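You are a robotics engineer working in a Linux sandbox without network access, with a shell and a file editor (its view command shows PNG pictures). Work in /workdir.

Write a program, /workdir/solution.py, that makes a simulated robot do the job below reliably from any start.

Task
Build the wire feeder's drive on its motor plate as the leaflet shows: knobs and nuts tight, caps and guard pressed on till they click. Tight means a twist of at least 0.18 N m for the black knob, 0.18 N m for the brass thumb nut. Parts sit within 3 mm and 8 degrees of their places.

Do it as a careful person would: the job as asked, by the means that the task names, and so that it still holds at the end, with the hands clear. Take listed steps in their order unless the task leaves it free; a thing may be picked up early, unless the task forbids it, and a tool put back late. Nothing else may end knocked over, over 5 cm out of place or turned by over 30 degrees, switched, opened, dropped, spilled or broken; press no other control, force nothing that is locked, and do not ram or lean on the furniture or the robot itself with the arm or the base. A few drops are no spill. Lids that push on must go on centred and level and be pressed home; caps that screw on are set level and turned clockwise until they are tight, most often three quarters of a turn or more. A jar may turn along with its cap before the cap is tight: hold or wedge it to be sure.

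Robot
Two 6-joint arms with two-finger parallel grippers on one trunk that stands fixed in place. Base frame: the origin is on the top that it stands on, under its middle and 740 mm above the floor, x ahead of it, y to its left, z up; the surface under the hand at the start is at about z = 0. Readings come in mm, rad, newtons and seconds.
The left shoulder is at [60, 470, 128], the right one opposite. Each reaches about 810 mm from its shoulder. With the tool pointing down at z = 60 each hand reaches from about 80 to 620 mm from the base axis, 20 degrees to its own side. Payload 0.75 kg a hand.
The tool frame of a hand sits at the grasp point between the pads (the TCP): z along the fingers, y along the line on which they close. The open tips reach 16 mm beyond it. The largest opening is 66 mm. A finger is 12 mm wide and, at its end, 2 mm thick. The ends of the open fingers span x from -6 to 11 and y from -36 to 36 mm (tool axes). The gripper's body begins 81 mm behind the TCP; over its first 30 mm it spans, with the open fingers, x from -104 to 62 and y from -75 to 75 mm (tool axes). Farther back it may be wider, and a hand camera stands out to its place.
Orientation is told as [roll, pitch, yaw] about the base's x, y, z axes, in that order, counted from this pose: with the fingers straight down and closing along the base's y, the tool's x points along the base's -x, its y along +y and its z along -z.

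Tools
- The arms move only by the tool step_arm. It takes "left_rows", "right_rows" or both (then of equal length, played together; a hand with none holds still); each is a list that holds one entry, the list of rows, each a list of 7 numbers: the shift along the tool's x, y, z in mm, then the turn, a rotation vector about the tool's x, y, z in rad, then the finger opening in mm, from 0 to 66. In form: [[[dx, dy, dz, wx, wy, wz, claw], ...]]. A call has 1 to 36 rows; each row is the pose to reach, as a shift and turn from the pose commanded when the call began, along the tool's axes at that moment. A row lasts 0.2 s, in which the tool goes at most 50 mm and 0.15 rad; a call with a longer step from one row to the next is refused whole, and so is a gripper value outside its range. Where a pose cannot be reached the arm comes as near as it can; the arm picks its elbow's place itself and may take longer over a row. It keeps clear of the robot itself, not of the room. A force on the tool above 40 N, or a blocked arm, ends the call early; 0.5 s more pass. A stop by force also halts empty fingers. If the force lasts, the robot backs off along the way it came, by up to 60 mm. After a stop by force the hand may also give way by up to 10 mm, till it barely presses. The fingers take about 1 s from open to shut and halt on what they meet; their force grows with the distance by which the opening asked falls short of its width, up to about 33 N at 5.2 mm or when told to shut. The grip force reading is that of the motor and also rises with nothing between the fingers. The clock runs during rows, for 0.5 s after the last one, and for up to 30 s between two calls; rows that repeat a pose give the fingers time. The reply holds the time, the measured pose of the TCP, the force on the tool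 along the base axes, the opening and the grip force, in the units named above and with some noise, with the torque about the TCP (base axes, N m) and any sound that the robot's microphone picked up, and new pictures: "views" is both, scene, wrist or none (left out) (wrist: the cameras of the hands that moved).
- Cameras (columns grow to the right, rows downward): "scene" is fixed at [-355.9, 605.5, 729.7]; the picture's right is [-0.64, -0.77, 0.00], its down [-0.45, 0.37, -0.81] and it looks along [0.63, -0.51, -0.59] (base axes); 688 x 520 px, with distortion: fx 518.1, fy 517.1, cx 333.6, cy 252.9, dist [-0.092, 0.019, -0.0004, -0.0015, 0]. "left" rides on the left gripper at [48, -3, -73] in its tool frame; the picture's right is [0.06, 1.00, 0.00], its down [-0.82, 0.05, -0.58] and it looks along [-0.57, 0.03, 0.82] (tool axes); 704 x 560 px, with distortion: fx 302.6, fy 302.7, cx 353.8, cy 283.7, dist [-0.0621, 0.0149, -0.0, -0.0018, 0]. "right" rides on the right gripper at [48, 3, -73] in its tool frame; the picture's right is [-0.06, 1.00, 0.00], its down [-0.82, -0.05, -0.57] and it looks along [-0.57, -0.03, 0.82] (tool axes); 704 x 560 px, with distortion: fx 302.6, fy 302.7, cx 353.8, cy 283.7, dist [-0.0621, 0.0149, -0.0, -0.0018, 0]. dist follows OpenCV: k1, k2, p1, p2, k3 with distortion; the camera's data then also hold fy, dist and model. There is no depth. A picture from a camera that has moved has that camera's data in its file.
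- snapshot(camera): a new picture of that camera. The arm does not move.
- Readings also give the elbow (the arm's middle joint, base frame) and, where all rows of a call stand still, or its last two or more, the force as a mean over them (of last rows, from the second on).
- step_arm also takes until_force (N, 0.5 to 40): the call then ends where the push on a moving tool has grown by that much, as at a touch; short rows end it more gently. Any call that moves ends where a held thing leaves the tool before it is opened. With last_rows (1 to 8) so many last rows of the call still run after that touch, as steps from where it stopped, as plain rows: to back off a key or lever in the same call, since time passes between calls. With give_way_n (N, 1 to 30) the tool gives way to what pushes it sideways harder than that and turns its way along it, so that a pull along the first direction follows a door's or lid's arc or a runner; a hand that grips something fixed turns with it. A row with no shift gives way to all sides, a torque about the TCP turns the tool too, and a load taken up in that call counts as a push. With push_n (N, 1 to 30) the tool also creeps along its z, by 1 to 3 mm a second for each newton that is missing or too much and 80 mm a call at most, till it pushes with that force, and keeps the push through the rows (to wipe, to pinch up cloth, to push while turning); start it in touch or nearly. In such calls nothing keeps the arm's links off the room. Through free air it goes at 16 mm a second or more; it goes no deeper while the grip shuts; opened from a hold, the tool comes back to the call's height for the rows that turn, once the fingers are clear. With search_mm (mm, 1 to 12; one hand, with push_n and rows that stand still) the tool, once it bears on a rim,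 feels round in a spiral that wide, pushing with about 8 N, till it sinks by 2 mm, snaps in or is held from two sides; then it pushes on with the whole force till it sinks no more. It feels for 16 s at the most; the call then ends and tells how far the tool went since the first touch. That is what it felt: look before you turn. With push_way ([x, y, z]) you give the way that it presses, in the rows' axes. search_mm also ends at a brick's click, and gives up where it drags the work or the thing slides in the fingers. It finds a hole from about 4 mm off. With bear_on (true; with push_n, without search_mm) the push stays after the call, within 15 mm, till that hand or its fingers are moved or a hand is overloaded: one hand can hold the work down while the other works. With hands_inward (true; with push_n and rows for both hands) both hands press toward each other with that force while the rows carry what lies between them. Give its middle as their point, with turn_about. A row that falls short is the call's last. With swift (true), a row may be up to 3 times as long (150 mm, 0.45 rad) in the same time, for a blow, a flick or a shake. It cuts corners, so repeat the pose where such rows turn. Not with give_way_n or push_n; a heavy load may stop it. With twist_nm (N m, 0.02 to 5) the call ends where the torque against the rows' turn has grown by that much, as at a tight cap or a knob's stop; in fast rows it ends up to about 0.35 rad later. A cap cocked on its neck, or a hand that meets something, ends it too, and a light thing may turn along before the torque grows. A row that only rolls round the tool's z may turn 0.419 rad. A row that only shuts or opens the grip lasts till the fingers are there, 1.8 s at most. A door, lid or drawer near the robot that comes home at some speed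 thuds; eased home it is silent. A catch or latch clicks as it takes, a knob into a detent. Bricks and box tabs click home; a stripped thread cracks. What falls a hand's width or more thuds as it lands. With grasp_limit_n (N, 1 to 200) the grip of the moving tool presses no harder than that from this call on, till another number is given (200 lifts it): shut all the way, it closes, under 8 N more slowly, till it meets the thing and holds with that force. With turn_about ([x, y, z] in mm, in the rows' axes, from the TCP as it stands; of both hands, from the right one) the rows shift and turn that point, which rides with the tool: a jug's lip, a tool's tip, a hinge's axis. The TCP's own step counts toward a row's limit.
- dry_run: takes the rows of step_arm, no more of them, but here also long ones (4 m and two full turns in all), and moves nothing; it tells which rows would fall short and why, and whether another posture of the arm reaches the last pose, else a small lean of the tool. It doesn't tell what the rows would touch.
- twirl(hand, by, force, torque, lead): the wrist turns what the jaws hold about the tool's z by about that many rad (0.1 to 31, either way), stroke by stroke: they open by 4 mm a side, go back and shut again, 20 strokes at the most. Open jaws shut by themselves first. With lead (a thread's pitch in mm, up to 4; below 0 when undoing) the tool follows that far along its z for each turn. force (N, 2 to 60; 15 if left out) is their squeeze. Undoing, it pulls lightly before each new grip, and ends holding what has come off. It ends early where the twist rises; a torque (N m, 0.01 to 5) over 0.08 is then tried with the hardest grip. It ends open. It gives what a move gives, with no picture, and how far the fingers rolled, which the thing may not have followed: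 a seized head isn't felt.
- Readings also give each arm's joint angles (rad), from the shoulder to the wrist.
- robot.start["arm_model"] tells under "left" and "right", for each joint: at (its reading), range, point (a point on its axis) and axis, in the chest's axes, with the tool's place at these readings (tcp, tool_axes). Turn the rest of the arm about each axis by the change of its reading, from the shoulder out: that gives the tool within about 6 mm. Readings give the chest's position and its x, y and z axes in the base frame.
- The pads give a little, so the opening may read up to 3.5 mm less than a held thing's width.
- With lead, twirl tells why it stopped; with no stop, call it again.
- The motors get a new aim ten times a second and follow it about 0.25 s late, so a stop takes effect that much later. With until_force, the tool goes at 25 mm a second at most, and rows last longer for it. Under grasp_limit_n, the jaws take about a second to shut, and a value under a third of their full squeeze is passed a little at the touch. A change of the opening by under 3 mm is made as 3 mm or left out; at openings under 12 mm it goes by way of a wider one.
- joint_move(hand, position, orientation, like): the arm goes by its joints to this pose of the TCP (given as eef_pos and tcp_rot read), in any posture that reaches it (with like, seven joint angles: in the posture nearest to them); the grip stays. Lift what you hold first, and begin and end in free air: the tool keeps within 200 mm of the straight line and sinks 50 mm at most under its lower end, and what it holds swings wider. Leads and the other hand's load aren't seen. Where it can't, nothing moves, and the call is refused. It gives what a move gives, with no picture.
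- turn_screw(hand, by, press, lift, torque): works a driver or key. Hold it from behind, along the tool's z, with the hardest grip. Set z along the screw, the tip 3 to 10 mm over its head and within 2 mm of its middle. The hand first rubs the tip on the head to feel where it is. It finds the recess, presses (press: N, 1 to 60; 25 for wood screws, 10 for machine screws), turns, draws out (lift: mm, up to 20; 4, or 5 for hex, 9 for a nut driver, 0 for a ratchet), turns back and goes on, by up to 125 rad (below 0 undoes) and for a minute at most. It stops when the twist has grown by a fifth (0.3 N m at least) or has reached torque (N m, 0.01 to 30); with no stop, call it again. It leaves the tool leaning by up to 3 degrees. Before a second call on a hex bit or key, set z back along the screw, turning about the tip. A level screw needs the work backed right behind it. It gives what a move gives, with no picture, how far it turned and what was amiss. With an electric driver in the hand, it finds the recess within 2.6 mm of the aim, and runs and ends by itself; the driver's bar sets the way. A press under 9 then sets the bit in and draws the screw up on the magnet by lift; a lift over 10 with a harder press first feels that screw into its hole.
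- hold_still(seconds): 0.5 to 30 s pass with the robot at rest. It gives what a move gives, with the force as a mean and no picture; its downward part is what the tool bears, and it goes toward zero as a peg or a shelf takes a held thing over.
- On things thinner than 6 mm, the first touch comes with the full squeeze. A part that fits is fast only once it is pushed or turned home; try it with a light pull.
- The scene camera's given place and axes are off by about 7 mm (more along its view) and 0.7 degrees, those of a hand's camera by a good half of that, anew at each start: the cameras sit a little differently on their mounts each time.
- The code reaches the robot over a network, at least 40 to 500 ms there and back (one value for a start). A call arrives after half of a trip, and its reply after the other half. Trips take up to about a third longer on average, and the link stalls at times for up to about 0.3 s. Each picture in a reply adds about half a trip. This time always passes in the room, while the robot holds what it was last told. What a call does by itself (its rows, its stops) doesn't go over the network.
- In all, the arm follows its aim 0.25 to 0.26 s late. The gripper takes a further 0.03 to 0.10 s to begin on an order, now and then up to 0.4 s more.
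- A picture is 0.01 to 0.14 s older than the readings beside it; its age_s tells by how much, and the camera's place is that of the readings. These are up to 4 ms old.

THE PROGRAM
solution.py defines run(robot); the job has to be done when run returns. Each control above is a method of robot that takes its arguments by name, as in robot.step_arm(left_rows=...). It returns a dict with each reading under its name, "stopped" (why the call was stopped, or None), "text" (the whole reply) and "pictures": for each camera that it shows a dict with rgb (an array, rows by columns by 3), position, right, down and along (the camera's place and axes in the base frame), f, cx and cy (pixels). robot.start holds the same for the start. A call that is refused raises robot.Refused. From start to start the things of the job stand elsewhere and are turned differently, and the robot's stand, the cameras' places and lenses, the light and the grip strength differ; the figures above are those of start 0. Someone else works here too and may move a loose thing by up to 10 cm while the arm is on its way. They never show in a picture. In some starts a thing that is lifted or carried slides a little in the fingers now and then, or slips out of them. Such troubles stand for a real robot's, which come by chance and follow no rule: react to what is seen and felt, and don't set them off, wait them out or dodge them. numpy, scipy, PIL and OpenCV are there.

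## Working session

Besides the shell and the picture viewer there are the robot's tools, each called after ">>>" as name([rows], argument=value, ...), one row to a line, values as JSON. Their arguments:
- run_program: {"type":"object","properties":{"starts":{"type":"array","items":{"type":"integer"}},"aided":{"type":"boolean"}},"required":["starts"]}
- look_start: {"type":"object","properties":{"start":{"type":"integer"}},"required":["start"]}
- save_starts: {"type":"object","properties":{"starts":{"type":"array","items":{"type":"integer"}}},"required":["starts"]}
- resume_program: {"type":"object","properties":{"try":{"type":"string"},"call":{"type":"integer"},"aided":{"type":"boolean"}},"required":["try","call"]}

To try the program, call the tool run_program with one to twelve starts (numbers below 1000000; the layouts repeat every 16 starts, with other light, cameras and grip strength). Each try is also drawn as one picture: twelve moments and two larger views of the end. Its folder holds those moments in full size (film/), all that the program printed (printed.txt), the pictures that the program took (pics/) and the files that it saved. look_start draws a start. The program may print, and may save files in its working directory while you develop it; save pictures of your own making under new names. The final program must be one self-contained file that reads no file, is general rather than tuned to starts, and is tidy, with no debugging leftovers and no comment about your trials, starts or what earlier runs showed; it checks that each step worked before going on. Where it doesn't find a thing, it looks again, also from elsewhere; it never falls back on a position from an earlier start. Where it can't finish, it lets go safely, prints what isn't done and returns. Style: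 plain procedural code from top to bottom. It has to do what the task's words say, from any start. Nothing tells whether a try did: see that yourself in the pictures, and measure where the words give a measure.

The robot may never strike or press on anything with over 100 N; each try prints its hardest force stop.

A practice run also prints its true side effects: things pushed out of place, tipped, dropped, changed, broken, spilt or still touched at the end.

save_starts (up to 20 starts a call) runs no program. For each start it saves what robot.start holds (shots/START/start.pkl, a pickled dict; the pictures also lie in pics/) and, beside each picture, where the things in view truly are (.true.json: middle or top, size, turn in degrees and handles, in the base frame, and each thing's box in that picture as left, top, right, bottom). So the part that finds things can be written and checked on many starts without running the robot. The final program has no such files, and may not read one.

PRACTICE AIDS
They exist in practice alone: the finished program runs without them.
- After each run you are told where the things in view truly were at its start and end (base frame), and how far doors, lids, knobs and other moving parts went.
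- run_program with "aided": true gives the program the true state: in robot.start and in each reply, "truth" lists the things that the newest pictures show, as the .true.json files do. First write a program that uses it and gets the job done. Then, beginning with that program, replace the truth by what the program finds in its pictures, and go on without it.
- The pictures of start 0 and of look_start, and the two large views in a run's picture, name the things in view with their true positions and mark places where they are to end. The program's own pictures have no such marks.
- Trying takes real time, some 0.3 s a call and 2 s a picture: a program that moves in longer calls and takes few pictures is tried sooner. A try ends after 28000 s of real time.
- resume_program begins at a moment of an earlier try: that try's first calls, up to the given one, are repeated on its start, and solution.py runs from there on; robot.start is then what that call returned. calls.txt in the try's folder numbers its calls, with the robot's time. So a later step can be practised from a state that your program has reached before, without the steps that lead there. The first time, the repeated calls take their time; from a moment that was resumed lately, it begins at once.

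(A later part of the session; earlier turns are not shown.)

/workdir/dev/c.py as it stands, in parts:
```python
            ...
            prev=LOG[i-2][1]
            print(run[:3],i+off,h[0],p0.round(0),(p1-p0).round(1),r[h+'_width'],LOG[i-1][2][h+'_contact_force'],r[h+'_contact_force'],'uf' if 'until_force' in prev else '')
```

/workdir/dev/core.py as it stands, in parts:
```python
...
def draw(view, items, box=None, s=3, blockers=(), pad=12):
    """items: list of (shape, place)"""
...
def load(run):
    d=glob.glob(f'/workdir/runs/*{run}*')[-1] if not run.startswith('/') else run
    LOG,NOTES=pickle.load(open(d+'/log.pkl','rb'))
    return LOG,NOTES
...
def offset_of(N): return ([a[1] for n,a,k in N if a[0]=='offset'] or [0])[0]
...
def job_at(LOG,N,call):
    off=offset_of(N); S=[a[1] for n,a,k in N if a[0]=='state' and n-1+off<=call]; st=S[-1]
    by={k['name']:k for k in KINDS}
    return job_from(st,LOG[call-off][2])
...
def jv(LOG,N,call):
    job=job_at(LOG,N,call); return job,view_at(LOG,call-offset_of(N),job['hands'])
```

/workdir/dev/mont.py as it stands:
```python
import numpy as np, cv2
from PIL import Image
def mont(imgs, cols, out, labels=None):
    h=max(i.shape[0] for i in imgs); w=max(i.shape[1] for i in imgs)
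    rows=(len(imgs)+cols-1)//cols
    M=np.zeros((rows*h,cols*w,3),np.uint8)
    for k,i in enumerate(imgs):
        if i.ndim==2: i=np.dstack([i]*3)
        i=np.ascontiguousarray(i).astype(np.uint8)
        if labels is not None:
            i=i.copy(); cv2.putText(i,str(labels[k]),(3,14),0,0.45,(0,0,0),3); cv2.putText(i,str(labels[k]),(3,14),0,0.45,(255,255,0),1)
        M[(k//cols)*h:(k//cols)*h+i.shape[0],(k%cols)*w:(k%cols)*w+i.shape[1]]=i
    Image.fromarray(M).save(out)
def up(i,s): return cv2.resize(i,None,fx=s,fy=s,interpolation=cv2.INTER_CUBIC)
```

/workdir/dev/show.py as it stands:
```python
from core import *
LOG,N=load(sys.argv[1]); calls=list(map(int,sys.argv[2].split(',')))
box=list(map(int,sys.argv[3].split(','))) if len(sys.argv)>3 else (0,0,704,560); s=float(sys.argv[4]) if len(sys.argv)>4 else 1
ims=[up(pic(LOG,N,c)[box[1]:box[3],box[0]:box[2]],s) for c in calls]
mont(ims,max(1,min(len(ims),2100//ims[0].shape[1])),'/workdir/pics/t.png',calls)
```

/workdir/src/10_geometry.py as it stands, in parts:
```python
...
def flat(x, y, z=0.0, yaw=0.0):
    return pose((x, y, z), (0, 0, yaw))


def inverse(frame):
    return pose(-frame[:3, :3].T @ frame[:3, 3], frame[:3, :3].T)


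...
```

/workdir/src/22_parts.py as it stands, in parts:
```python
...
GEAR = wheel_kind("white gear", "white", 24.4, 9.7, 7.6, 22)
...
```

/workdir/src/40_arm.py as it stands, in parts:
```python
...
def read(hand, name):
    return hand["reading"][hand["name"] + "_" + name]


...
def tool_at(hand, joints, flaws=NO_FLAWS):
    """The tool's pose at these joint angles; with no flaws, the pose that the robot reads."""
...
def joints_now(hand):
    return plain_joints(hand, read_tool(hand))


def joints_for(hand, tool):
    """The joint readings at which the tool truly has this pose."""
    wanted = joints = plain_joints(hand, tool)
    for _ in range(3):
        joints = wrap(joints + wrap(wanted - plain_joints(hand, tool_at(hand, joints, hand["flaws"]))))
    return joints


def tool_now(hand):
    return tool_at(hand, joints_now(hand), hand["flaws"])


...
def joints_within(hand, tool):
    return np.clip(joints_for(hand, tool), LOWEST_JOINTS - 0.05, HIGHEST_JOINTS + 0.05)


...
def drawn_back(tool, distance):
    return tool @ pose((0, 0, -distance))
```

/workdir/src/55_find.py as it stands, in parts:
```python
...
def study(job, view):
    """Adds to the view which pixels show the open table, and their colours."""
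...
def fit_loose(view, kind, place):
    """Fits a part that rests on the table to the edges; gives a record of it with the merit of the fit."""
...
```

```bash
cd /workdir; cat > dev/f.sh <<'EOF'
#!/bin/bash
# f.sh RUN [first] [last]: short log; V=1 keeps the fine lines
awk -F'[][]' -v a=${2:-0} -v b=${3:-99999} '$2>=a && $2<=b' /workdir/runs/$1*/said.txt | grep -v "  plate \[" | grep -v "roll -5" | grep -v "): touch$" | grep -v "since the first touch" | grep -v "stops so far" | grep -v "  peak" | { if [ -z "$V" ]; then grep -v "] *width" | grep -Ev "^\[[0-9]+\] +(held|offset|roll|lined|down|examine|at grip|slid\?.*[0-9] *$|TRUTH)"; else cat; fi; } | sed -E 's/  +/ /g; s/\[ /[/g; s/STOPPED step_arm stopped in row [0-9]+/STOP/; s/[()]//g; s/(\.[0-9])[0-9]/\1/g' | cut -c1-${W:-110}
EOF
dev/f.sh 027 290 | grep -v "^\[[0-9]*\] direct" | head -170
```

```text
[290] stray black middle guide [296.1 -49.9 57.2] [91, 0.7, 0.8, 1.5, 91, 0.7, 0.8, 1.5, 96, 0.7, 0.5, 1.2]
[290] rescue black middle guide -6.4 'right', [0. , 0. , 15.5], 36.0, 0.8
[297] search black middle guide [296.1 -49.9 60. ]
[305] stray black middle guide [296.3 -49.8 57.3] [90, 0.6, 0.8, 1.4, 91, 0.6, 0.8, 1.4, 83, 0.6, 0.4, 1.0]
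[305] rescue black middle guide -7.5 'right', [0. , 0. , 15.5], 36.0, 0.6
[311] search black middle guide [296.3 -49.8 60. ]
[319] stray black middle guide [295.9 -49.9 57.3] [90, 0.8, 0.7, 1.5, 89, 0.8, 0.7, 1.5, 90, 0.8, 0.7, 1.5]
[319] rescue black middle guide -8.1 'right', [0. , 0. , 15.5], 36.0, 0.9
[335] STOP right hand: the force on the tool passed its limit at 40 N the readings are from after the stop
[337] search black middle guide [295.9 -49.9 60. ]
[344] stray black middle guide [296.0 -50. 57.1] [90, 0.6, 0.7, 1.4, 90, 0.6, 0.5, 1.1, 6, 0.6, 0.4, 1.0]
[344] rescue black middle guide -8.4 'right', [0. , 0. , 15.5], 36.0, 0.4
[350] search black middle guide [296.0 -50. 60. ]
[356] stray black middle guide [295.7 -50.1 57.3] [91, 0.8, 0.7, 1.6, 91, 0.8, 0.7, 1.6, 118, 0.8, 0.5, 1.3]
[356] rescue black middle guide -8.1 'right', [0. , 0. , 15.5], 36.0, 0.9
[362] search black middle guide [295.7 -50.1 60. ]
[368] stray black middle guide [296.3 -50.3 57.2] [90, 0.7, 0.8, 1.5, 90, 0.7, 0.8, 1.5, 90, 0.7, 0.6, 1.4]
[368] rescue black middle guide -9.3 'right', [0. , 0. , 13.5], 26.9, 0.3
[375] slid? [3.3, 0.3, 0.9, 0.6, 0.8, 2.2] 0.7 SLID
[375] put_down right [141.9 -67.6 8.8 1.2 0.1 -0.4] 1.2 0.3
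[379] search black middle guide [139.2 -80.3 10. ]
[388] stray black middle guide [139.0 -81.4 6.9] [91, 0.8, 0.8, 1.6, 91, 0.8, 0.8, 1.6, 91, 0.8, 0.6, 1.4]
[388] rescue black middle guide -2.6 'right', [0. , 0. , 15.5], 36.0, 0.7
[398] put_down right [100. -80. 0. -0. -0. -2.6] 0.0 0.7
[402] search black middle guide [100.5 -79.2 10. ]
[411] stray black middle guide [100.8 -78.5 14.7] [0, 0.7, 0.8, 1.7, 0, 0.7, 0.8, 1.7, 0, 0.7, 0.8, 1.7]
[413] pick black middle guide right [100.8 -78.5 14.7] [[101.0, -78.3, 13.9 ], 1.0]
[429] mounted? black middle guide True True
[433] pick blue inlet guide left [55.3 160.8 14.0] [[54.7, 161.3, 13.7], 0.8]
[441] LOST blue inlet guide [278.2 68.6 128.5]
[441] DROPPED blue inlet guide
[441] not inserted
[441] search blue inlet guide [278.2 68.6 60. ]
[447] stray blue inlet guide [270.0 69.0 63.0] [56, 0.7, 0.7, 1.5, 55, 0.7, 0.7, 1.5, 90, 0.7, 0.5, 1.2]
[447] rescue blue inlet guide -6.1 'left', [1.2, 0. , 15.5 ], 45.9, 0.1
[457] put_down left [78.9 79.3 0. 0. 0. 0.5] 0.0 0.8
[461] search blue inlet guide [78.9 77.4 10. ]
[469] stray blue inlet guide [79.3 76.8 14.0] [1, 0.6, 0.8, 1.5, 1, 0.6, 0.8, 1.5, 1, 0.6, 0.8, 1.5]
[472] pick blue inlet guide left [79.3 76.8 14.0] [[79.9, 77.4, 13.6], 0.7]
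[485] mounted? blue inlet guide True True
[485] shift left
[487] pick brass outlet guide left [452.6 72.8 14.1 ] [[453.5, 73.8, 12.2 ], 0.8]
[494] put_down left [120. -21.2 0. 0. 0. 1.5] 0.0 0.0
[497] jumped [0.1 2.3 0.0]
[502] pick brass outlet guide right [123.1 -20.2 13.4] [[123.5, -17.5, 13.7 ], 0.8]
[515] mounted? brass outlet guide True True
[518] pick yellow drive roll left [464.6 215.3 4.3] [[465.5, 215.9, 4.2], 0.9]
[526] LOST yellow drive roll [258.2 20.1 148.9 ]
[526] DROPPED yellow drive roll
[526] not inserted
[529] look_at right [498.7 -299.3 6.5] ['yellow drive roll', [502.0, -298.0], 0.8]
[529] search yellow drive roll [258.2 20.1 60. ]
[535] stray yellow drive roll [250.6 22.1 77.0] [65, 0.4, 0.8, 1.2, 62, 0.4, 0.8, 1.2, 65, 0.4, 0.8, 1.2]
[535] rescue yellow drive roll -1.4 'right', [0., 0., 6.], 37.4, 0.4
[544] put_down right [159.4 -80.0 1.6 -0.0 0.1 0. ] 0.1 0.5
[548] search yellow drive roll [161.6 -80.5 10. ]
[555] stray yellow drive roll [161.9 -80.4 4.1] [2, 0.8, 0.9, 1.8, 2, 0.8, 0.9, 1.8, 2, 0.8, 0.9, 1.8]
[557] pick yellow drive roll right [161.9 -80.4 4.1] [[161.4, -80.5, 5.7 ], 0.9]
[572] mounted? yellow drive roll True True
[574] pick yellow drive roll right [501.5 -297.7 5.4] [[501.7, -297.7, 5.1], 0.8]
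[588] mounted? yellow drive roll True True
[591] pick black knob left [291.3 192.0 11.6] [[288.2, 191.1, 14.2], 1.0]
[599] LOST black knob [265.4 20.2 162.1 ]
[599] DROPPED black knob
[599] not inserted
[599] search black knob [265.4 20.2 60. ]
[605] stray black knob [290.0 35.6 61.7] [87, 0.7, 0.7, 1.5, 88, 0.7, 0.7, 1.5, 88, 0.7, 0.7, 1.5]
[605] rescue black knob -12.6 'left', [0. , 0. , 20.5], 26, 0.3
[610] search black knob [290.0 35.6 60. ]
[617] stray black knob [290.6 36.1 62.4] [89, 0.5, 0.7, 1.3, 81, 0.5, 0.6, 1.1, 37, 0.4, 0.5, 0.9]
[617] rescue black knob -12.2 'left', [0. , 0. , 20.5], 26, 0.3
[623] search black knob [290.6 36.1 60. ]
[632] stray black knob [290.2 37.0 62.3] [91, 0.8, 0.6, 1.4, 91, 0.7, 0.6, 1.4, 88, 0.8, 0.6, 1.4]
[632] rescue black knob -14.8 'left', [0. , 0. , 20.5], 26, 0.3
[638] search black knob [290.2 37.0 60. ]
[645] stray black knob [291.2 36.8 62.3 ] [92, 0.6, 0.7, 1.4, 92, 0.6, 0.7, 1.4, 91, 0.6, 0.7, 1.4]
[645] rescue black knob -14.8 'right', [0. , 0. , 20.5], 26, 0.0
[652] search black knob [291.2 36.8 60. ]
[659] stray black knob [290.2 36.4 62.5] [90, 0.6, 0.7, 1.4, 91, 0.6, 0.7, 1.3, 106, 0.6, 0.4, 1.0]
[659] rescue black knob -15.6 'left', [0. , 0. , 20.5], 26, 0.3
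[671] STOP left hand: the force on the tool passed its limit at 40 N the readings are from after the stop
[673] search black knob [290.2 36.4 60. ]
[680] stray black knob [291.2 35.9 62.3 ] [88, 0.5, 0.7, 1.2, 84, 0.5, 0.6, 1.2, 86, 0.5, 0.6, 1.1]
[680] rescue black knob -14.4 'left', [0. , 0. , 20.5], 26, 0.0
[685] search black knob [291.2 35.9 60. ]
[692] stray black knob [292.4 35.5 62.4] [89, 0.7, 0.7, 1.4, 89, 0.7, 0.6, 1.4, 2, 0.6, 0.3, 1.1]
[692] rescue black knob -14.9 'right', [0., 0., 6.], 20.4, 0.3
[703] put_down right [87.0 -69. 9.5 1.2 0.6 -1.8 ] 1.2 0.7
[707] search black knob [82.3 -80.4 10. ]
[715] stray black knob [75.9 -88.1 12.6] [89, 0.8, 0.8, 1.7, 88, 0.8, 0.8, 1.7, 89, 0.8, 0.8, 1.7]
[715] rescue black knob -1.2 'right', [0. , 0. , 20.5], 26, 0.8
[725] put_down right [80. 80. 0. 0. 0. 2.0] 0.0 0.7
[729] search black knob [82. 81.4 10. ]
[737] stray black knob [82.4 79.6 14.7] [0, 0.8, 0.9, 1.8, 0, 0.8, 0.9, 1.8, 0, 0.8, 0.9, 1.8]
[740] pick black knob left [82.4 79.6 14.7] [[82.2, 78.9, 14.5], 0.9]
[771] STOP left hand: the torque grew by the amount asked
[779] mounted? black knob True True
[782] pick black knob right [483.9 -224.7 14.9] [[483.7, -224.4, 14.6], 0.9]
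[790] LOST black knob [251.1 -35.2 158.8]
[790] DROPPED black knob
[790] not inserted
[790] search black knob [251.1 -35.2 60. ]
[796] stray black knob [270.7 -72.0 52.7] [147, -0.0, 0.4, 0.2, 150, -0.0, 0.3, 0.2, 83, -0.0, 0.3, 0.1]
[802] search black knob [172. -148. 10.]
[809] stray black knob [171.4 -147.3 12.5] [92, 0.9, 0.7, 1.6, 92, 0.9, 0.7, 1.6, 92, 0.9, 0.7, 1.6]
[809] rescue black knob -3.6 'left', [0. , 0. , 20.5], 26, 0.3
[819] put_down left [119.8 73.9 4.4 -0.3 0.3 1.5] 0.4 0.7
[823] search black knob [118.7 80.4 10. ]
[830] stray black knob [121.8 69.9 13.9] [1, 0.8, 0.9, 1.8, 1, 0.8, 0.9, 1.8, 1, 0.8, 0.9, 1.8]
[834] pick black knob right [121.8 69.9 13.9] [[122.8, 70.9, 15.2], 1.1]
[870] STOP right hand: the torque grew by the amount asked
[879] mounted? black knob True True
[882] pick green pressure arm left [294.6 276.4 15.2 ] [[293.0, 276.4, 15.3], 0.7]
[890] LOST green pressure arm [315.1 61.0 160.3]
[890] DROPPED green pressure arm
[890] not inserted
[890] search green pressure arm [315.1 61.0 60. ]
[905] stray green pressure arm [428.5 86.2 15.3] [0, 0.6, 0.8, 1.4, 0, 0.5, 0.8, 1.4, 0, 0.5, 0.8, 1.4]
[908] pick green pressure arm left [428.5 86.2 15.3] [[427.8, 85.3, 16.1], 0.8]
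[922] mounted? green pressure arm True True
[925] pick green pressure arm right [145.9 -278.3 16.5] [[147.4, -274.7, 14.8 ], 0.8]
[941] mounted? green pressure arm True True
[944] pick brass thumb nut left [106.2 216.3 9.2] [[104.9, 214.8 , 9.8], 0.8]
[952] LOST brass thumb nut [306.3 65.2 155.4]
[952] DROPPED brass thumb nut
[952] not inserted
[952] search brass thumb nut [306.3 65.2 60. ]
[958] stray brass thumb nut [333.2 109.1 107.3] [65, -0.5, 0.0, -0.5, 118, -0.6, 0.0, -0.5, 113, -0.5, 0.0, -0
[990] search brass thumb nut [440. -404. 10.]
[997] stray brass thumb nut [441.7 -400.5 5.4] [68, -0.1, 0.5, 0.2, 70, -0.1, 0.5, 0.2, 4, -0.3, 0.5, 0.2]
[997] search brass thumb nut [388. 360. 10.]
[1026] search brass thumb nut [444. -400. 10.]
[1033] stray brass thumb nut [437.6 -401.3 3.8] [7, -0.2, 0.6, 0.3, 74, -0.1, 0.5, 0.2, 60, -0.2, 0.6, 0.2]
```

```bash
cd /workdir; awk -F'[][]' '$2>=277 && $2<=376' runs/027_start4/said.txt | grep -v "stops so far" | grep -v peak | grep -v TRUTH | grep -v stray | cut -c1-150; cat dev/tr.py; cat dev/core.py
```

```text
[277] rescue black middle guide -6.64 ('right', ([ 0. ,  0. , 15.5]), (36.0), (0.9))
[281] STOPPED step_arm stopped in row 6 (right hand): touch
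[283] search black middle guide [296.12 -50.52  60.  ]
[290] rescue black middle guide -6.48 ('right', ([ 0. ,  0. , 15.5]), (36.0), (0.82))
[295] STOPPED step_arm stopped in row 7 (right hand): touch
[297] search black middle guide [296.16 -49.92  60.  ]
[305] rescue black middle guide -7.52 ('right', ([ 0. ,  0. , 15.5]), (36.0), (0.6))
[309] STOPPED step_arm stopped in row 6 (right hand): touch
[311] search black middle guide [296.3  -49.87  60.  ]
[319] rescue black middle guide -8.11 ('right', ([ 0. ,  0. , 15.5]), (36.0), (0.9))
[325]   at grip [-3.37  3.85  4.8 ] 0.68
[329]   at grip [3.16 0.71 3.5 ] 0.65
[333]   at grip [3.07 1.47 3.77] 0.63
[335] STOPPED step_arm stopped in row 2 (right hand): the force on the tool passed its limit at 40 N (the readings are from after the stop)
[337] search black middle guide [295.93 -49.9   60.  ]
[344] rescue black middle guide -8.49 ('right', ([ 0. ,  0. , 15.5]), (36.0), (0.45))
[348] STOPPED step_arm stopped in row 6 (right hand): touch
[350] search black middle guide [296.09 -50.    60.  ]
[356] rescue black middle guide -8.14 ('right', ([ 0. ,  0. , 15.5]), (36.0), (0.9))
[360] STOPPED step_arm stopped in row 7 (right hand): touch
[362] search black middle guide [295.71 -50.15  60.  ]
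[368] rescue black middle guide -9.32 ('right', ([ 0. ,  0. , 13.5]), 26.9, (0.3))
[372]   at grip [ 0.37 -0.11  0.3 ] 0.71
[373]   width 28.7 26.9
[375]   held [0.7, 0.3, 0.4, 0.2, -0.1, -0.2] 0.3 0.71
[375]   slid? [3.3, 0.3, 0.9, 0.6, 0.8, 2.2] 0.73 SLID
[375] put_down right [141.92 -67.61   8.83   1.21   0.13  -0.46] 1.2 0.38
from core import *
LOG,N=load(sys.argv[1]); off=offset_of(N); h=sys.argv[2]
S=[a[1] for n,a,k in N if a[0]=='state'][0]
hand=dict(S['hands'][h],name=h,shoulder=np.array([60,470*(1 if h=='left' else -1),128.]))
for c in range(int(sys.argv[3]),int(sys.argv[4])+1):
    name,kw,r=LOG[c-off]; hand['reading']=r
    rows=kw.get(h+'_rows',[[]])[0]
    print(c,name[:4],len(rows),np.array(rows[-1]) if rows else '',{k:v for k,v in kw.items() if 'rows' not in k},'->',tool_now(hand)[:3,3],read(hand,'width'),read(hand,'contact_force'),r['t'],str(r['stopped'] or '')[:20],r.get('heard',''))
import glob, pickle, sys, time, json, types
def note(*a, **k): pass
def _plain(job): return None
def say(*a): print(*[np.round(x, 2) if isinstance(x, (float, np.ndarray, np.floating)) else x for x in a])
for _f in sorted(glob.glob('/workdir/src/[0-9]*.py')):
    exec(compile(open(_f).read(), _f, 'exec'))
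from mont import mont, up
np.set_printoptions(suppress=True, precision=2, linewidth=170, legacy="1.25")
DEG=np.array([1,1,1,57.3,57.3,57.3])
def draw(view, items, box=None, s=3, blockers=(), pad=12):
    """items: list of (shape, place)"""
    E=[seen_edges(view,sh,pl,blockers) for sh,pl in items]
    U=[pixels(view,carry(pl,e[0])) for (sh,pl),e in zip(items,E)]
    if box is None:
        a=np.vstack(U) if U else []; box=np.r_[a.min(0)-pad,a.max(0)+pad].astype(int) if len(a) else (0,0,704,560)
    x0,y0,x1,y1=max(box[0],0),max(box[1],0),box[2],box[3]
    if s>50: s=s/max(x1-x0,y1-y0)
    im=up(np.ascontiguousarray(np.clip(view['rgb'][y0:y1,x0:x1]*view.get('gain',1),0,255).astype(np.uint8)),s)
    for u,e in zip(U,E):
        for (x,y),w in zip(u,e[2]):
            cv2.circle(im,(int(round((x-x0+0.5)*s-0.5)),int(round((y-y0+0.5)*s-0.5))),1 if s>2.5 else 0,(255,0,255) if w>0.9 else (0,255,255),-1)
    return im
def load(run):
    d=glob.glob(f'/workdir/runs/*{run}*')[-1] if not run.startswith('/') else run
    LOG,NOTES=pickle.load(open(d+'/log.pkl','rb'))
    return LOG,NOTES
def full(r):
    r=dict(r)
    if r.get('pictures'): r['pictures']={h:{k:(cv2.imdecode(v,1) if k=='rgb' else v) for k,v in p.items()} for h,p in r['pictures'].items()}
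    return r
def hands_of(LOG,flaws=None):
    rb=types.SimpleNamespace(start=full(LOG[0][2])); H={h:new_hand(rb,h,{}) for h in ('left','right')}
    for h in flaws or (): H[h]['flaws']=flaws[h]
    return H
def view_at(LOG,i,H):
    r=full(LOG[i][2]); h=[k for k in r['pictures'] if k!='scene'][0]; H[h]['reading']=r
    return view_of(H[h],r['pictures'][h])
def offset_of(N): return ([a[1] for n,a,k in N if a[0]=='offset'] or [0])[0]
def pic(LOG,N,call):
    r=full(LOG[call-offset_of(N)][2]); p=list(r['pictures'].values())[0]['rgb']
    return np.clip(p*(165/max(np.percentile(p[:230],70),10)),0,255).astype(np.uint8)
def job_at(LOG,N,call):
    off=offset_of(N); S=[a[1] for n,a,k in N if a[0]=='state' and n-1+off<=call]; st=S[-1]
    by={k['name']:k for k in KINDS}
    return job_from(st,LOG[call-off][2])
def job_from(st,reading):
    by={k['name']:k for k in KINDS}; H={}
    for n,h in st['hands'].items():
        side=1 if n=='left' else -1
        H[n]=dict(h,name=n,side=side,reading=reading,backed=np.zeros(6),heard='',last_seen={},shoulder=np.array([60.0,470.0*side,128.0]),held=None)
    part=lambda p: dict(p,kind=by[p['kind']])
    return dict(hands=H,last_seen={},sightings=[], viewpoints=[], missed=[],plate=st['plate'],leaflet=st['leaflet'],loose=[part(p) for p in st['loose']],mounted=[part(p) for p in st['mounted']])
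def jv(LOG,N,call):
    job=job_at(LOG,N,call); return job,view_at(LOG,call-offset_of(N),job['hands'])
```

```bash
cd /workdir/dev; python3 tr.py 027 right 278 283 | cut -c1-200;  python3 tr.py 027 right 320 337 | cut -c1-200; python3 show.py 027 277,325,329,333 152,100,552,460 1.3
```

```text
278 step 0  {} -> [ 329.59 -450.58  201.08] 65.7 [0.2, 0.2, -1.2] 956.1  
279 step 25 [ 44.89 360.01 106.94  -0.58   0.79   1.25  43.  ] {} -> [301.12 -98.48  90.57] 42.7 [-0.3, -0.1, 1.9] 962.4  
280 step 4 [ 5.38  8.55 18.77 -0.02  0.   -0.01 43.  ] {} -> [303.04 -81.44  78.31] 42.7 [-1.7, -1.8, 0.6] 964.0  
281 step 6 [ 0.54 -0.83 24.76 -0.    0.   -0.   43.  ] {'until_force': 10.0} -> [300.44 -68.99  68.15] 43.4 [-2.0, -5.4, 6.1] 965.9 stopped in row 6 (ri 
282 step 1 [ 0.  0.  0.  0.  0.  0. 43.] {} -> [300.24 -69.08  68.15] 43.0 [-1.2, -2.4, 2.8] 966.9  
283 step 6 [  2.02  -0.86 -48.48  -0.01   0.    -0.    43.  ] {} -> [ 306.78 -101.92   96.02] 42.7 [2.6, 1.9, -1.5] 968.9  
320 step 0  {} -> [ 327.75 -449.89  199.52] 65.7 [0.0, 0.1, -0.2] 1156.8  
321 step 36 [ 14.52 362.37  70.78  -0.97  -0.45  -2.01  43.  ] {} -> [323.37 -97.47 126.37] 42.7 [-2.0, -1.9, 0.5] 1165.5  
322 step 5 [21.4   1.81 28.83 -0.02 -0.02 -0.03 43.  ] {} -> [318.94 -90.18  93.68] 42.7 [1.5, -0.1, 0.3] 1167.3  
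323 step 3 [-2.07 -4.23 18.25  0.01 -0.    0.01 43.  ] {} -> [312.42 -76.96  83.88] 42.7 [-1.1, -0.9, 0.5] 1168.7  
324 step 7 [-0.86 -1.64 27.86  0.01 -0.   -0.01 43.  ] {'until_force': 10.0} -> [307.68 -60.69  67.57] 42.7 [1.2, -1.7, 2.9] 1170.9  
325 step 1 [ 0.  0.  0.  0.  0.  0. 43.] {'views': 'wrist'} -> [307.68 -60.59  67.47] 42.5 [1.0, -1.6, 1.8] 1171.9  
326 step 7 [-1.49  2.49  2.42 -0.01 -0.   -0.01 43.  ] {} -> [301.31 -55.62  72.76] 43.0 [0.2, -2.9, 9.4] 1174.3  
327 step 7 [ 5.53  1.48  2.09 -0.    0.01 -0.   43.  ] {} -> [300.84 -57.17  71.21] 43.6 [-1.7, -5.8, 13.2] 1176.5  
328 step 7 [ 3.69  0.24  1.95 -0.    0.01  0.   43.  ] {} -> [301.13 -57.18  71.18] 43.6 [-1.2, -7.1, 17.7] 1178.7  
329 step 1 [ 0.  0.  0.  0.  0.  0. 43.] {'views': 'wrist'} -> [301.14 -57.17  71.18] 43.6 [-2.2, -6.6, 19.0] 1179.7  
330 step 7 [ 3.03  0.74  3.6  -0.    0.   -0.   43.  ] {} -> [301.35 -57.08  71.19] 43.7 [-3.6, -9.8, 22.8] 1182.2  
331 step 7 [ 3.02  0.96  3.63 -0.    0.01 -0.   43.  ] {} -> [301.58 -57.07  71.18] 44.1 [-2.8, -11.7, 26.8] 1184.4  
332 step 7 [ 2.95  1.13  3.71 -0.01  0.01 -0.01 43.  ] {} -> [301.7  -56.7   71.15] 44.5 [-3.0, -13.5, 31.5] 1186.7  
333 step 1 [ 0.  0.  0.  0.  0.  0. 43.] {'views': 'wrist'} -> [301.74 -56.69  71.07] 44.5 [-3.9, -14.9, 31.5] 1187.7  
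334 step 7 [ 2.92  1.53  3.86  0.    0.   -0.   43.  ] {} -> [301.65 -56.78  71.44] 44.5 [-3.5, -15.4, 34.7] 1190.1  
335 step 7 [ 3.18  1.46  4.13 -0.01  0.    0.01 43.  ] {} -> [301.04 -57.27  71.25] 43.0 [-1.9, -1.7, 1.7] 1191.1 stopped in row 2 (ri 
336 step 1 [ 0.  0.  0.  0.  0.  0. 43.] {} -> [301.04 -57.27  71.25] 43.0 [-1.9, -1.8, 0.2] 1192.1  
337 step 6 [-10.39  -3.7  -50.95   0.02   0.    -0.03  43.  ] {} -> [320.26 -81.1  102.44] 42.7 [0.8, 0.4, -1.7] 1194.1  
```

View /workdir/pics/t.png

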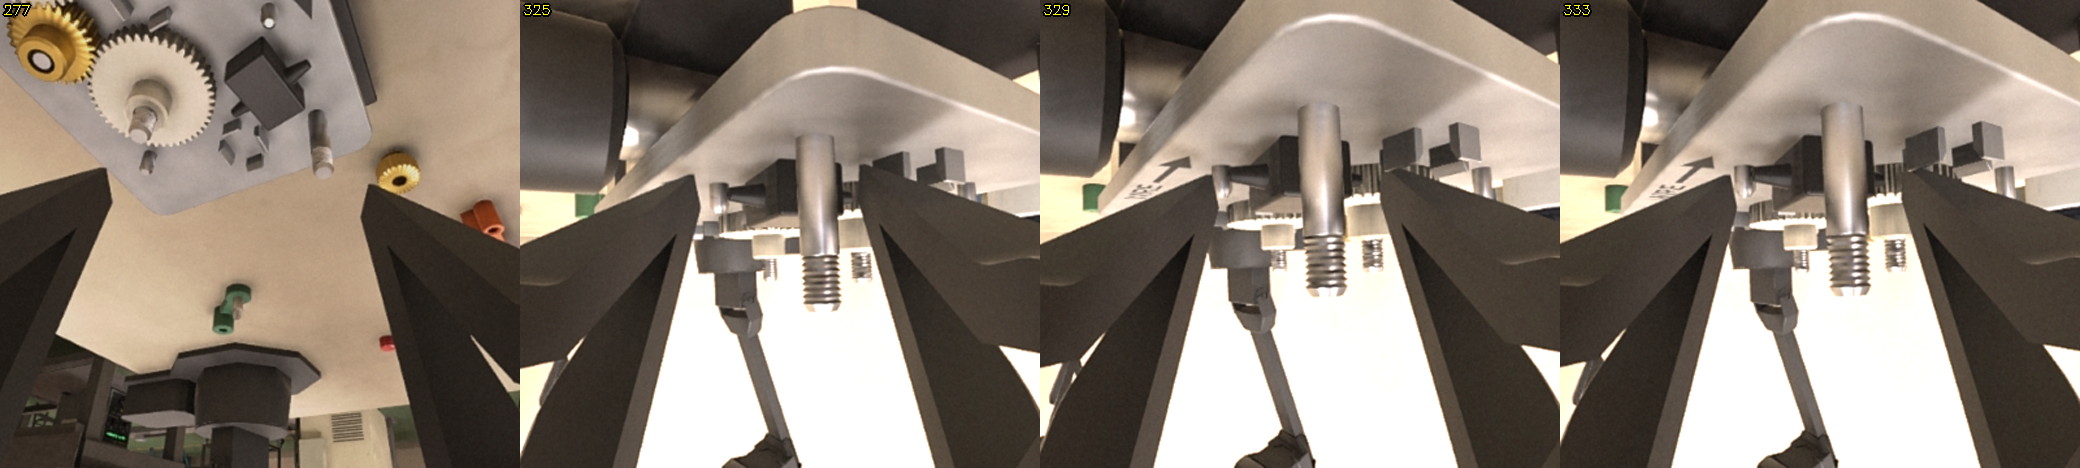

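```bash
cd /workdir/dev; cat tru.py; cat > tm.py <<'EOF'
# tm.py RUN name: where the truth of a thing changed
from core import *
LOG,N=load(sys.argv[1]); off=offset_of(N); last={}
for i,(n,kw,r) in enumerate(LOG):
    if not r.get('pictures'): continue
    for t in r.get('truth',[]):
        if t['name'].startswith(sys.argv[2]):
            c=np.array(t['centre']); k=t['name']
            if k not in last or np.linalg.norm(c-last[k])>1.5: print(i+off,k,t['centre'],t.get('tilt'),t.get('yaw'))
            last[k]=c
EOF
python3 tm.py 027 blue | tail -12; python3 tr.py 027 right 258 264 | cut -c1-200; python3 tr.py 027 left 606 610 | cut -c1-200;python3 tr.py 027 left 660 673 | cut -c1-200
```

```text
from core import *
LOG,N=load(sys.argv[1]); off=offset_of(N)
for c in map(int,sys.argv[3].split(',')):
    print(c,[(t['centre'],t['yaw'],t['tilt']) for t in LOG[c-off][2].get('truth',[]) if sys.argv[2] in t['name']])
67 blue inlet guide [56.0, 162.0, 14.0] 0 -178.0
443 blue inlet guide [271.0, 71.0, 63.0] 56 -90.0
457 blue inlet guide [80.0, 81.0, 65.0] 5 27.0
464 blue inlet guide [80.0, 78.0, 14.0] 0 30.0
479 blue inlet guide [275.0, 70.0, 77.0] 0 -90.0
482 blue inlet guide [275.0, 71.0, 64.0] 0 -90.0
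664 blue inlet guide [276.0, 68.0, 66.0] 22 -88.0
954 blue inlet guide [258.0, 70.0, 63.0] 105 -40.0
258 step 1 [ 0.   0.   0.   0.   0.   0.  31.6] {'views': 'wrist'} -> [ 459.28 -109.57   30.22] 32.0 [0.0, -1.0, 0.5] 863.9  
259 step 1 [0. 0. 0. 0. 0. 0. 0.] {'grasp_limit_n': 200} -> [ 458.08 -109.33   25.86] 12.8 [1.1, 0.4, 2.9] 865.7  
260 step 31 [207.95  17.55 -91.12   0.3    0.15  -2.02   0.  ] {} -> [281.4    2.83 111.29] 12.8 [1.0, 2.3, 0.7] 873.0  
261 step 1 [ 0.  0.  0.  0.  0.  0. 66.] {} -> [281.79   2.62 112.05] 66.1 [-1.9, -4.4, -1.0] 874.6  
262 step 17 [ 12.58  24.27 109.97  -0.12   0.39  -0.1   66.  ] {} -> [265.31 -17.96  66.93] 66.1 [1.8, 5.6, 5.4] 878.5 stopped in row 16 (r 
263 step 1 [0. 0. 0. 0. 0. 0. 0.] {} -> [255.88 -16.8   67.15] 43.7 [-4.3, -5.3, 2.2] 880.4  
264 step 36 [179.58  -0.75 -73.    -0.09  -0.35   0.04   0.  ] {} -> [ 314.96 -101.79  125.06] 0.0 [0.7, 0.9, 0.4] 887.9 stopped in row 13 (r 
606 step 4 [41.88 16.48  7.1  -0.06  0.   -0.21 33.  ] {} -> [295.43  57.79 121.91] 32.9 [3.2, -3.7, -0.6] 2126.3  
607 step 4 [ 0.16 -4.72 37.31  0.02  0.01  0.01 33.  ] {} -> [292.2   51.52  99.01] 32.9 [1.4, -0.9, 1.3] 2127.9  
608 step 7 [-1.23  0.22 26.19 -0.   -0.01  0.   33.  ] {'until_force': 10.0} -> [291.12  39.15  83.25] 32.8 [-0.3, 0.3, 0.5] 2130.3 stopped in row 7 (le 
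609 step 1 [ 0.  0.  0.  0.  0.  0. 33.] {} -> [291.11  39.35  83.34] 32.9 [-0.6, -0.5, 0.7] 2131.3  
610 step 6 [ -3.06   5.38 -58.06  -0.03  -0.02  -0.    33.  ] {} -> [297.87  52.62 128.52] 32.9 [-0.6, 0.1, -2.1] 2133.2  
660 step 36 [ -3.73 -16.84  -9.24   0.05   0.32   2.69  33.  ] {} -> [293.78  60.2  138.38] 32.9 [2.6, -3.9, 0.5] 2395.5  
661 step 8 [-7.33  4.19 27.56 -0.01 -0.01 -0.36 33.  ] {} -> [292.63  62.66 120.59] 32.9 [0.5, -0.2, 2.2] 2397.9  
662 step 4 [ 0.57 -1.09 22.35 -0.    0.   -0.   33.  ] {} -> [292.94  54.39 100.35] 32.9 [1.1, -1.1, 0.6] 2399.4  
663 step 7 [-1.24  0.55 27.72  0.01  0.    0.   33.  ] {'until_force': 10.0} -> [293.06  44.93  81.42] 32.9 [1.4, -1.1, 9.4] 2401.7  
664 step 1 [ 0.  0.  0.  0.  0.  0. 33.] {'views': 'wrist'} -> [292.96  44.82  81.12] 32.8 [1.5, -2.2, 8.2] 2402.7  
665 step 7 [-7.28  1.44  5.57 -0.02 -0.03  0.03 33.  ] {} -> [292.52  44.59  80.73] 32.6 [1.6, -4.9, 13.3] 2405.1  
666 step 7 [-6.57  1.77  5.2  -0.01 -0.02  0.02 33.  ] {} -> [292.14  44.99  80.93] 32.2 [3.7, -8.8, 17.5] 2407.3  
667 step 7 [-6.33  1.36  5.47 -0.01 -0.02  0.   33.  ] {} -> [292.01  45.01  80.9 ] 32.2 [4.0, -11.2, 24.3] 2409.4  
668 step 1 [ 0.  0.  0.  0.  0.  0. 33.] {'views': 'wrist'} -> [292.02  44.91  80.81] 32.0 [3.7, -12.5, 24.4] 2410.4  
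669 step 7 [-6.19  1.26  5.54 -0.02 -0.02  0.   33.  ] {} -> [292.44  45.16  80.14] 31.9 [5.4, -15.4, 28.0] 2412.9  
670 step 7 [-5.65  1.41  4.99 -0.   -0.02  0.01 33.  ] {} -> [292.21  44.6   80.1 ] 31.7 [4.2, -15.9, 32.1] 2415.1  
671 step 7 [-6.21  1.51  4.81 -0.02 -0.02 -0.   33.  ] {} -> [292.74  44.29  80.13] 32.6 [0.0, -1.8, 0.8] 2417.3 stopped in row 7 (le 
672 step 1 [ 0.  0.  0.  0.  0.  0. 33.] {} -> [292.94  44.29  80.23] 32.8 [1.7, -2.5, 0.8] 2418.3  
673 step 6 [  4.17  -5.12 -57.71   0.03   0.03   0.    33.  ] {} -> [296.05  57.05 125.91] 32.9 [-0.2, -0.2, -3.0] 2420.3  
```

```bash
cd /workdir/dev; cat > t2.py <<'EOF'
from core import *
LOG,N=load('027'); job=job_at(LOG,N,261); h=job['hands']['right']
print(joints_now(h), read(h,'joint angles'))
t=drawn_back(tool_now(h),30); print(joints_for(h,t), joints_within(h,t), tool_at(h,joints_within(h,t))[:3,3], t[:3,3])
print(h['flaws'])
EOF
python3 t2.py
```

```text
[ 1.2   1.18  0.21 -0.18  2.01 -0.41] [1.201, 0.986, 0.0, 0.4, -0.185, 2.014, -0.41]
[ 1.21  1.53 -0.58 -0.23  2.45 -0.48] [ 1.21  1.42  0.2  -0.23  2.19 -0.48] [263.67 -35.68   6.36] [281.48  11.52 140.7 ]
[-0.02 -0.02  0.    0.03  0.02 -0.02  0.    0.   -0.   -0.    0.01 -0.99 -0.05  3.21  2.58 -4.51  0.01 -0.    0.  ]
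```

```bash
cd /workdir/dev; python3 tr.py 027 left 93 101 | cut -c1-200; python3 tr.py 027 left 111 116 | cut -c1-200; python3 tr.py 027 left 126 130 | cut -c1-200; cat > t3.py <<'EOF'
from core import *
for run in ('022','023'):
    LOG,N=load(run); F=[]
    for i in range(1,len(LOG)):
        n,kw,r=LOG[i]
        for h in ('left','right'):
            if h+'_rows' in kw and set(kw)=={h+'_rows'} and 5<len(kw[h+'_rows'][0])<10 and np.abs(np.array(kw[h+'_rows'][0])[:,5]).max()<0.3:
                F.append((np.linalg.norm(np.subtract(r[h+'_contact_force'],LOG[i-1][2][h+'_contact_force'])),np.linalg.norm(r[h+'_contact_force']),i))
    F=np.array(F); print(run,len(F),np.percentile(F[:,:2],[50,90,99,100],axis=0).T, F[np.argsort(-F[:,0])[:5]])
EOF
python3 t3.py
```

```text
93 step 0  {} -> [325.38 449.6  201.12] 66.1 [0.7, 1.1, -0.5] 313.2  
94 step 0  {} -> [325.38 449.6  201.22] 66.1 [0.4, -0.7, 0.3] 314.4  
95 step 32 [ 191.54 -456.53  113.08   -0.     -0.01    1.46   33.2 ] {} -> [145.    -5.19  80.16] 32.9 [0.1, -0.5, 0.8] 322.0  
96 step 1 [ 0.   0.   0.   0.   0.   0.  33.2] {'views': 'wrist'} -> [145.    -5.1   79.86] 32.9 [-0.1, -0.5, 0.6] 323.0  
97 step 5 [-3.88  1.54 32.86  0.01 -0.01 -0.01 33.2 ] {} -> [147.52  -9.09  47.18] 32.9 [0.5, -1.8, 1.4] 326.3  
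98 step 5 [ 0.74 -3.34 16.88 -0.   -0.    0.01 33.2 ] {'until_force': 10.0} -> [147.88  -8.49  30.57] 32.9 [0.7, -1.4, 1.9] 328.0  
99 step 1 [ 0.   0.   0.   0.   0.   0.  33.2] {'views': 'wrist'} -> [147.78  -8.39  30.27] 32.9 [0.4, -0.7, 1.6] 329.0  
100 step 1 [ 0.   0.   0.   0.   0.   0.  33.2] {} -> [147.67  -8.1   29.67] 32.9 [1.2, -1.5, 1.5] 330.4  
101 step 6 [ -3.86   0.93 -58.88  -0.    -0.04  -0.    33.2 ] {} -> [146.    -8.17  69.72] 32.9 [-0.3, 0.1, -3.2] 332.4  
111 step 1 [ 0.   0.   0.   0.   0.   0.  33.2] {'views': 'wrist'} -> [146.96  -8.01  80.84] 32.9 [-0.6, 0.9, -0.1] 375.8  
112 step 5 [-0.27 -3.59 33.45 -0.01  0.01  0.01 33.2 ] {} -> [144.5   -9.37  49.7 ] 32.9 [0.2, -0.9, 0.4] 378.9  
113 step 5 [ 1.    4.11 19.33  0.   -0.01 -0.01 33.2 ] {'until_force': 10.0} -> [147.27  -7.38  30.35] 32.9 [0.1, -0.1, 1.6] 380.7  
114 step 1 [ 0.   0.   0.   0.   0.   0.  33.2] {'views': 'wrist'} -> [147.27  -7.28  30.04] 32.9 [1.6, 0.3, 0.3] 381.7  
115 step 1 [ 0.   0.   0.   0.   0.   0.  33.2] {} -> [147.37  -7.08  29.44] 32.9 [-0.7, -0.7, 1.3] 383.0  
116 step 6 [ -3.87   1.   -58.82  -0.    -0.04  -0.    33.2 ] {} -> [147.9   -7.46  69.27] 32.9 [-0.7, -0.4, -0.9] 385.0  
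126 step 1 [ 0.   0.   0.   0.   0.   0.  33.2] {'views': 'wrist'} -> [145.68  -4.13  77.05] 32.9 [-0.3, -0.5, 1.5] 441.5  
127 step 5 [-4.84 -1.57 29.69  0.   -0.02 -0.01 33.2 ] {} -> [147.01  -9.68  47.68] 32.9 [-0.1, -0.1, 0.5] 444.7  
128 step 5 [ 1.52 -1.92 17.24  0.01 -0.    0.   33.2 ] {'until_force': 10.0} -> [145.77  -8.28  30.59] 32.9 [-0.5, -0.6, 1.0] 446.4  
129 step 1 [ 0.   0.   0.   0.   0.   0.  33.2] {'views': 'wrist'} -> [145.77  -8.19  30.29] 32.9 [0.3, -0.6, 1.0] 447.4  
130 step 1 [0. 0. 0. 0. 0. 0. 0.] {'grasp_limit_n': 200} -> [145.87  -7.69  29.78] 14.6 [0.3, -0.6, 6.0] 449.2  
022 99 [[ 1.69  3.63  8.37 25.16]
 [ 1.53  2.53  3.33  4.69]] [[ 25.16   1.79 554.  ]
 [  8.02   4.69 269.  ]
 [  5.15   1.09 476.  ]
 [  5.12   2.08  68.  ]
 [  4.71   3.19  37.  ]]
023 66 [[1.78 5.45 7.72 7.78]
 [1.85 3.22 3.96 4.01]] [[  7.78   2.4  178.  ]
 [  7.69   2.98  79.  ]
 [  6.34   1.32 220.  ]
 [  6.12   2.74 361.  ]
 [  6.08   3.45  37.  ]]
```

```bash
cd /workdir/dev; cat > t2.py <<'EOF'
from core import *
LOG,N=load('027'); ims=[]
for c in (99,114,129,73):
    job,v=jv(LOG,N,c); pl=flat(146,-7.7,0) if c>80 else flat(520.4,348.8,0)
    s=fit_loose(study(job,v),GEAR,pl); print({k:(round(x,2) if np.isscalar(x) else '') for k,x in s.items() if k not in('kind','place')}, s['place'][:3,3])
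    ims+= [draw(v,[(GEAR['shape'],inverse(v['camera'])@s['place'])],box=(0,0,704,560),s=0.7,blockers=v['blockers']), up(np.uint8(255*v['shares']['white']),0.7)]
mont(ims,4,'/workdir/pics/t.png')
EOF
python3 t2.py
```

```text
{'merit': 0.28, 'colour': 0.35, 'support': 0.4, 'shown': 0.81, 'clarity': 1.39} [146.04  -7.89   0.96]
{'merit': 0.27, 'colour': 0.33, 'support': 0.41, 'shown': 0.81, 'clarity': 1.4} [146.05  -7.85   1.1 ]
{'merit': 0.32, 'colour': 0.39, 'support': 0.42, 'shown': 0.8, 'clarity': 1.34} [145.98  -8.     0.84]
{'merit': 0.54, 'colour': 0.64, 'support': 0.44, 'shown': 0.82, 'clarity': 1.44} [520.81 348.69  -1.12]
```

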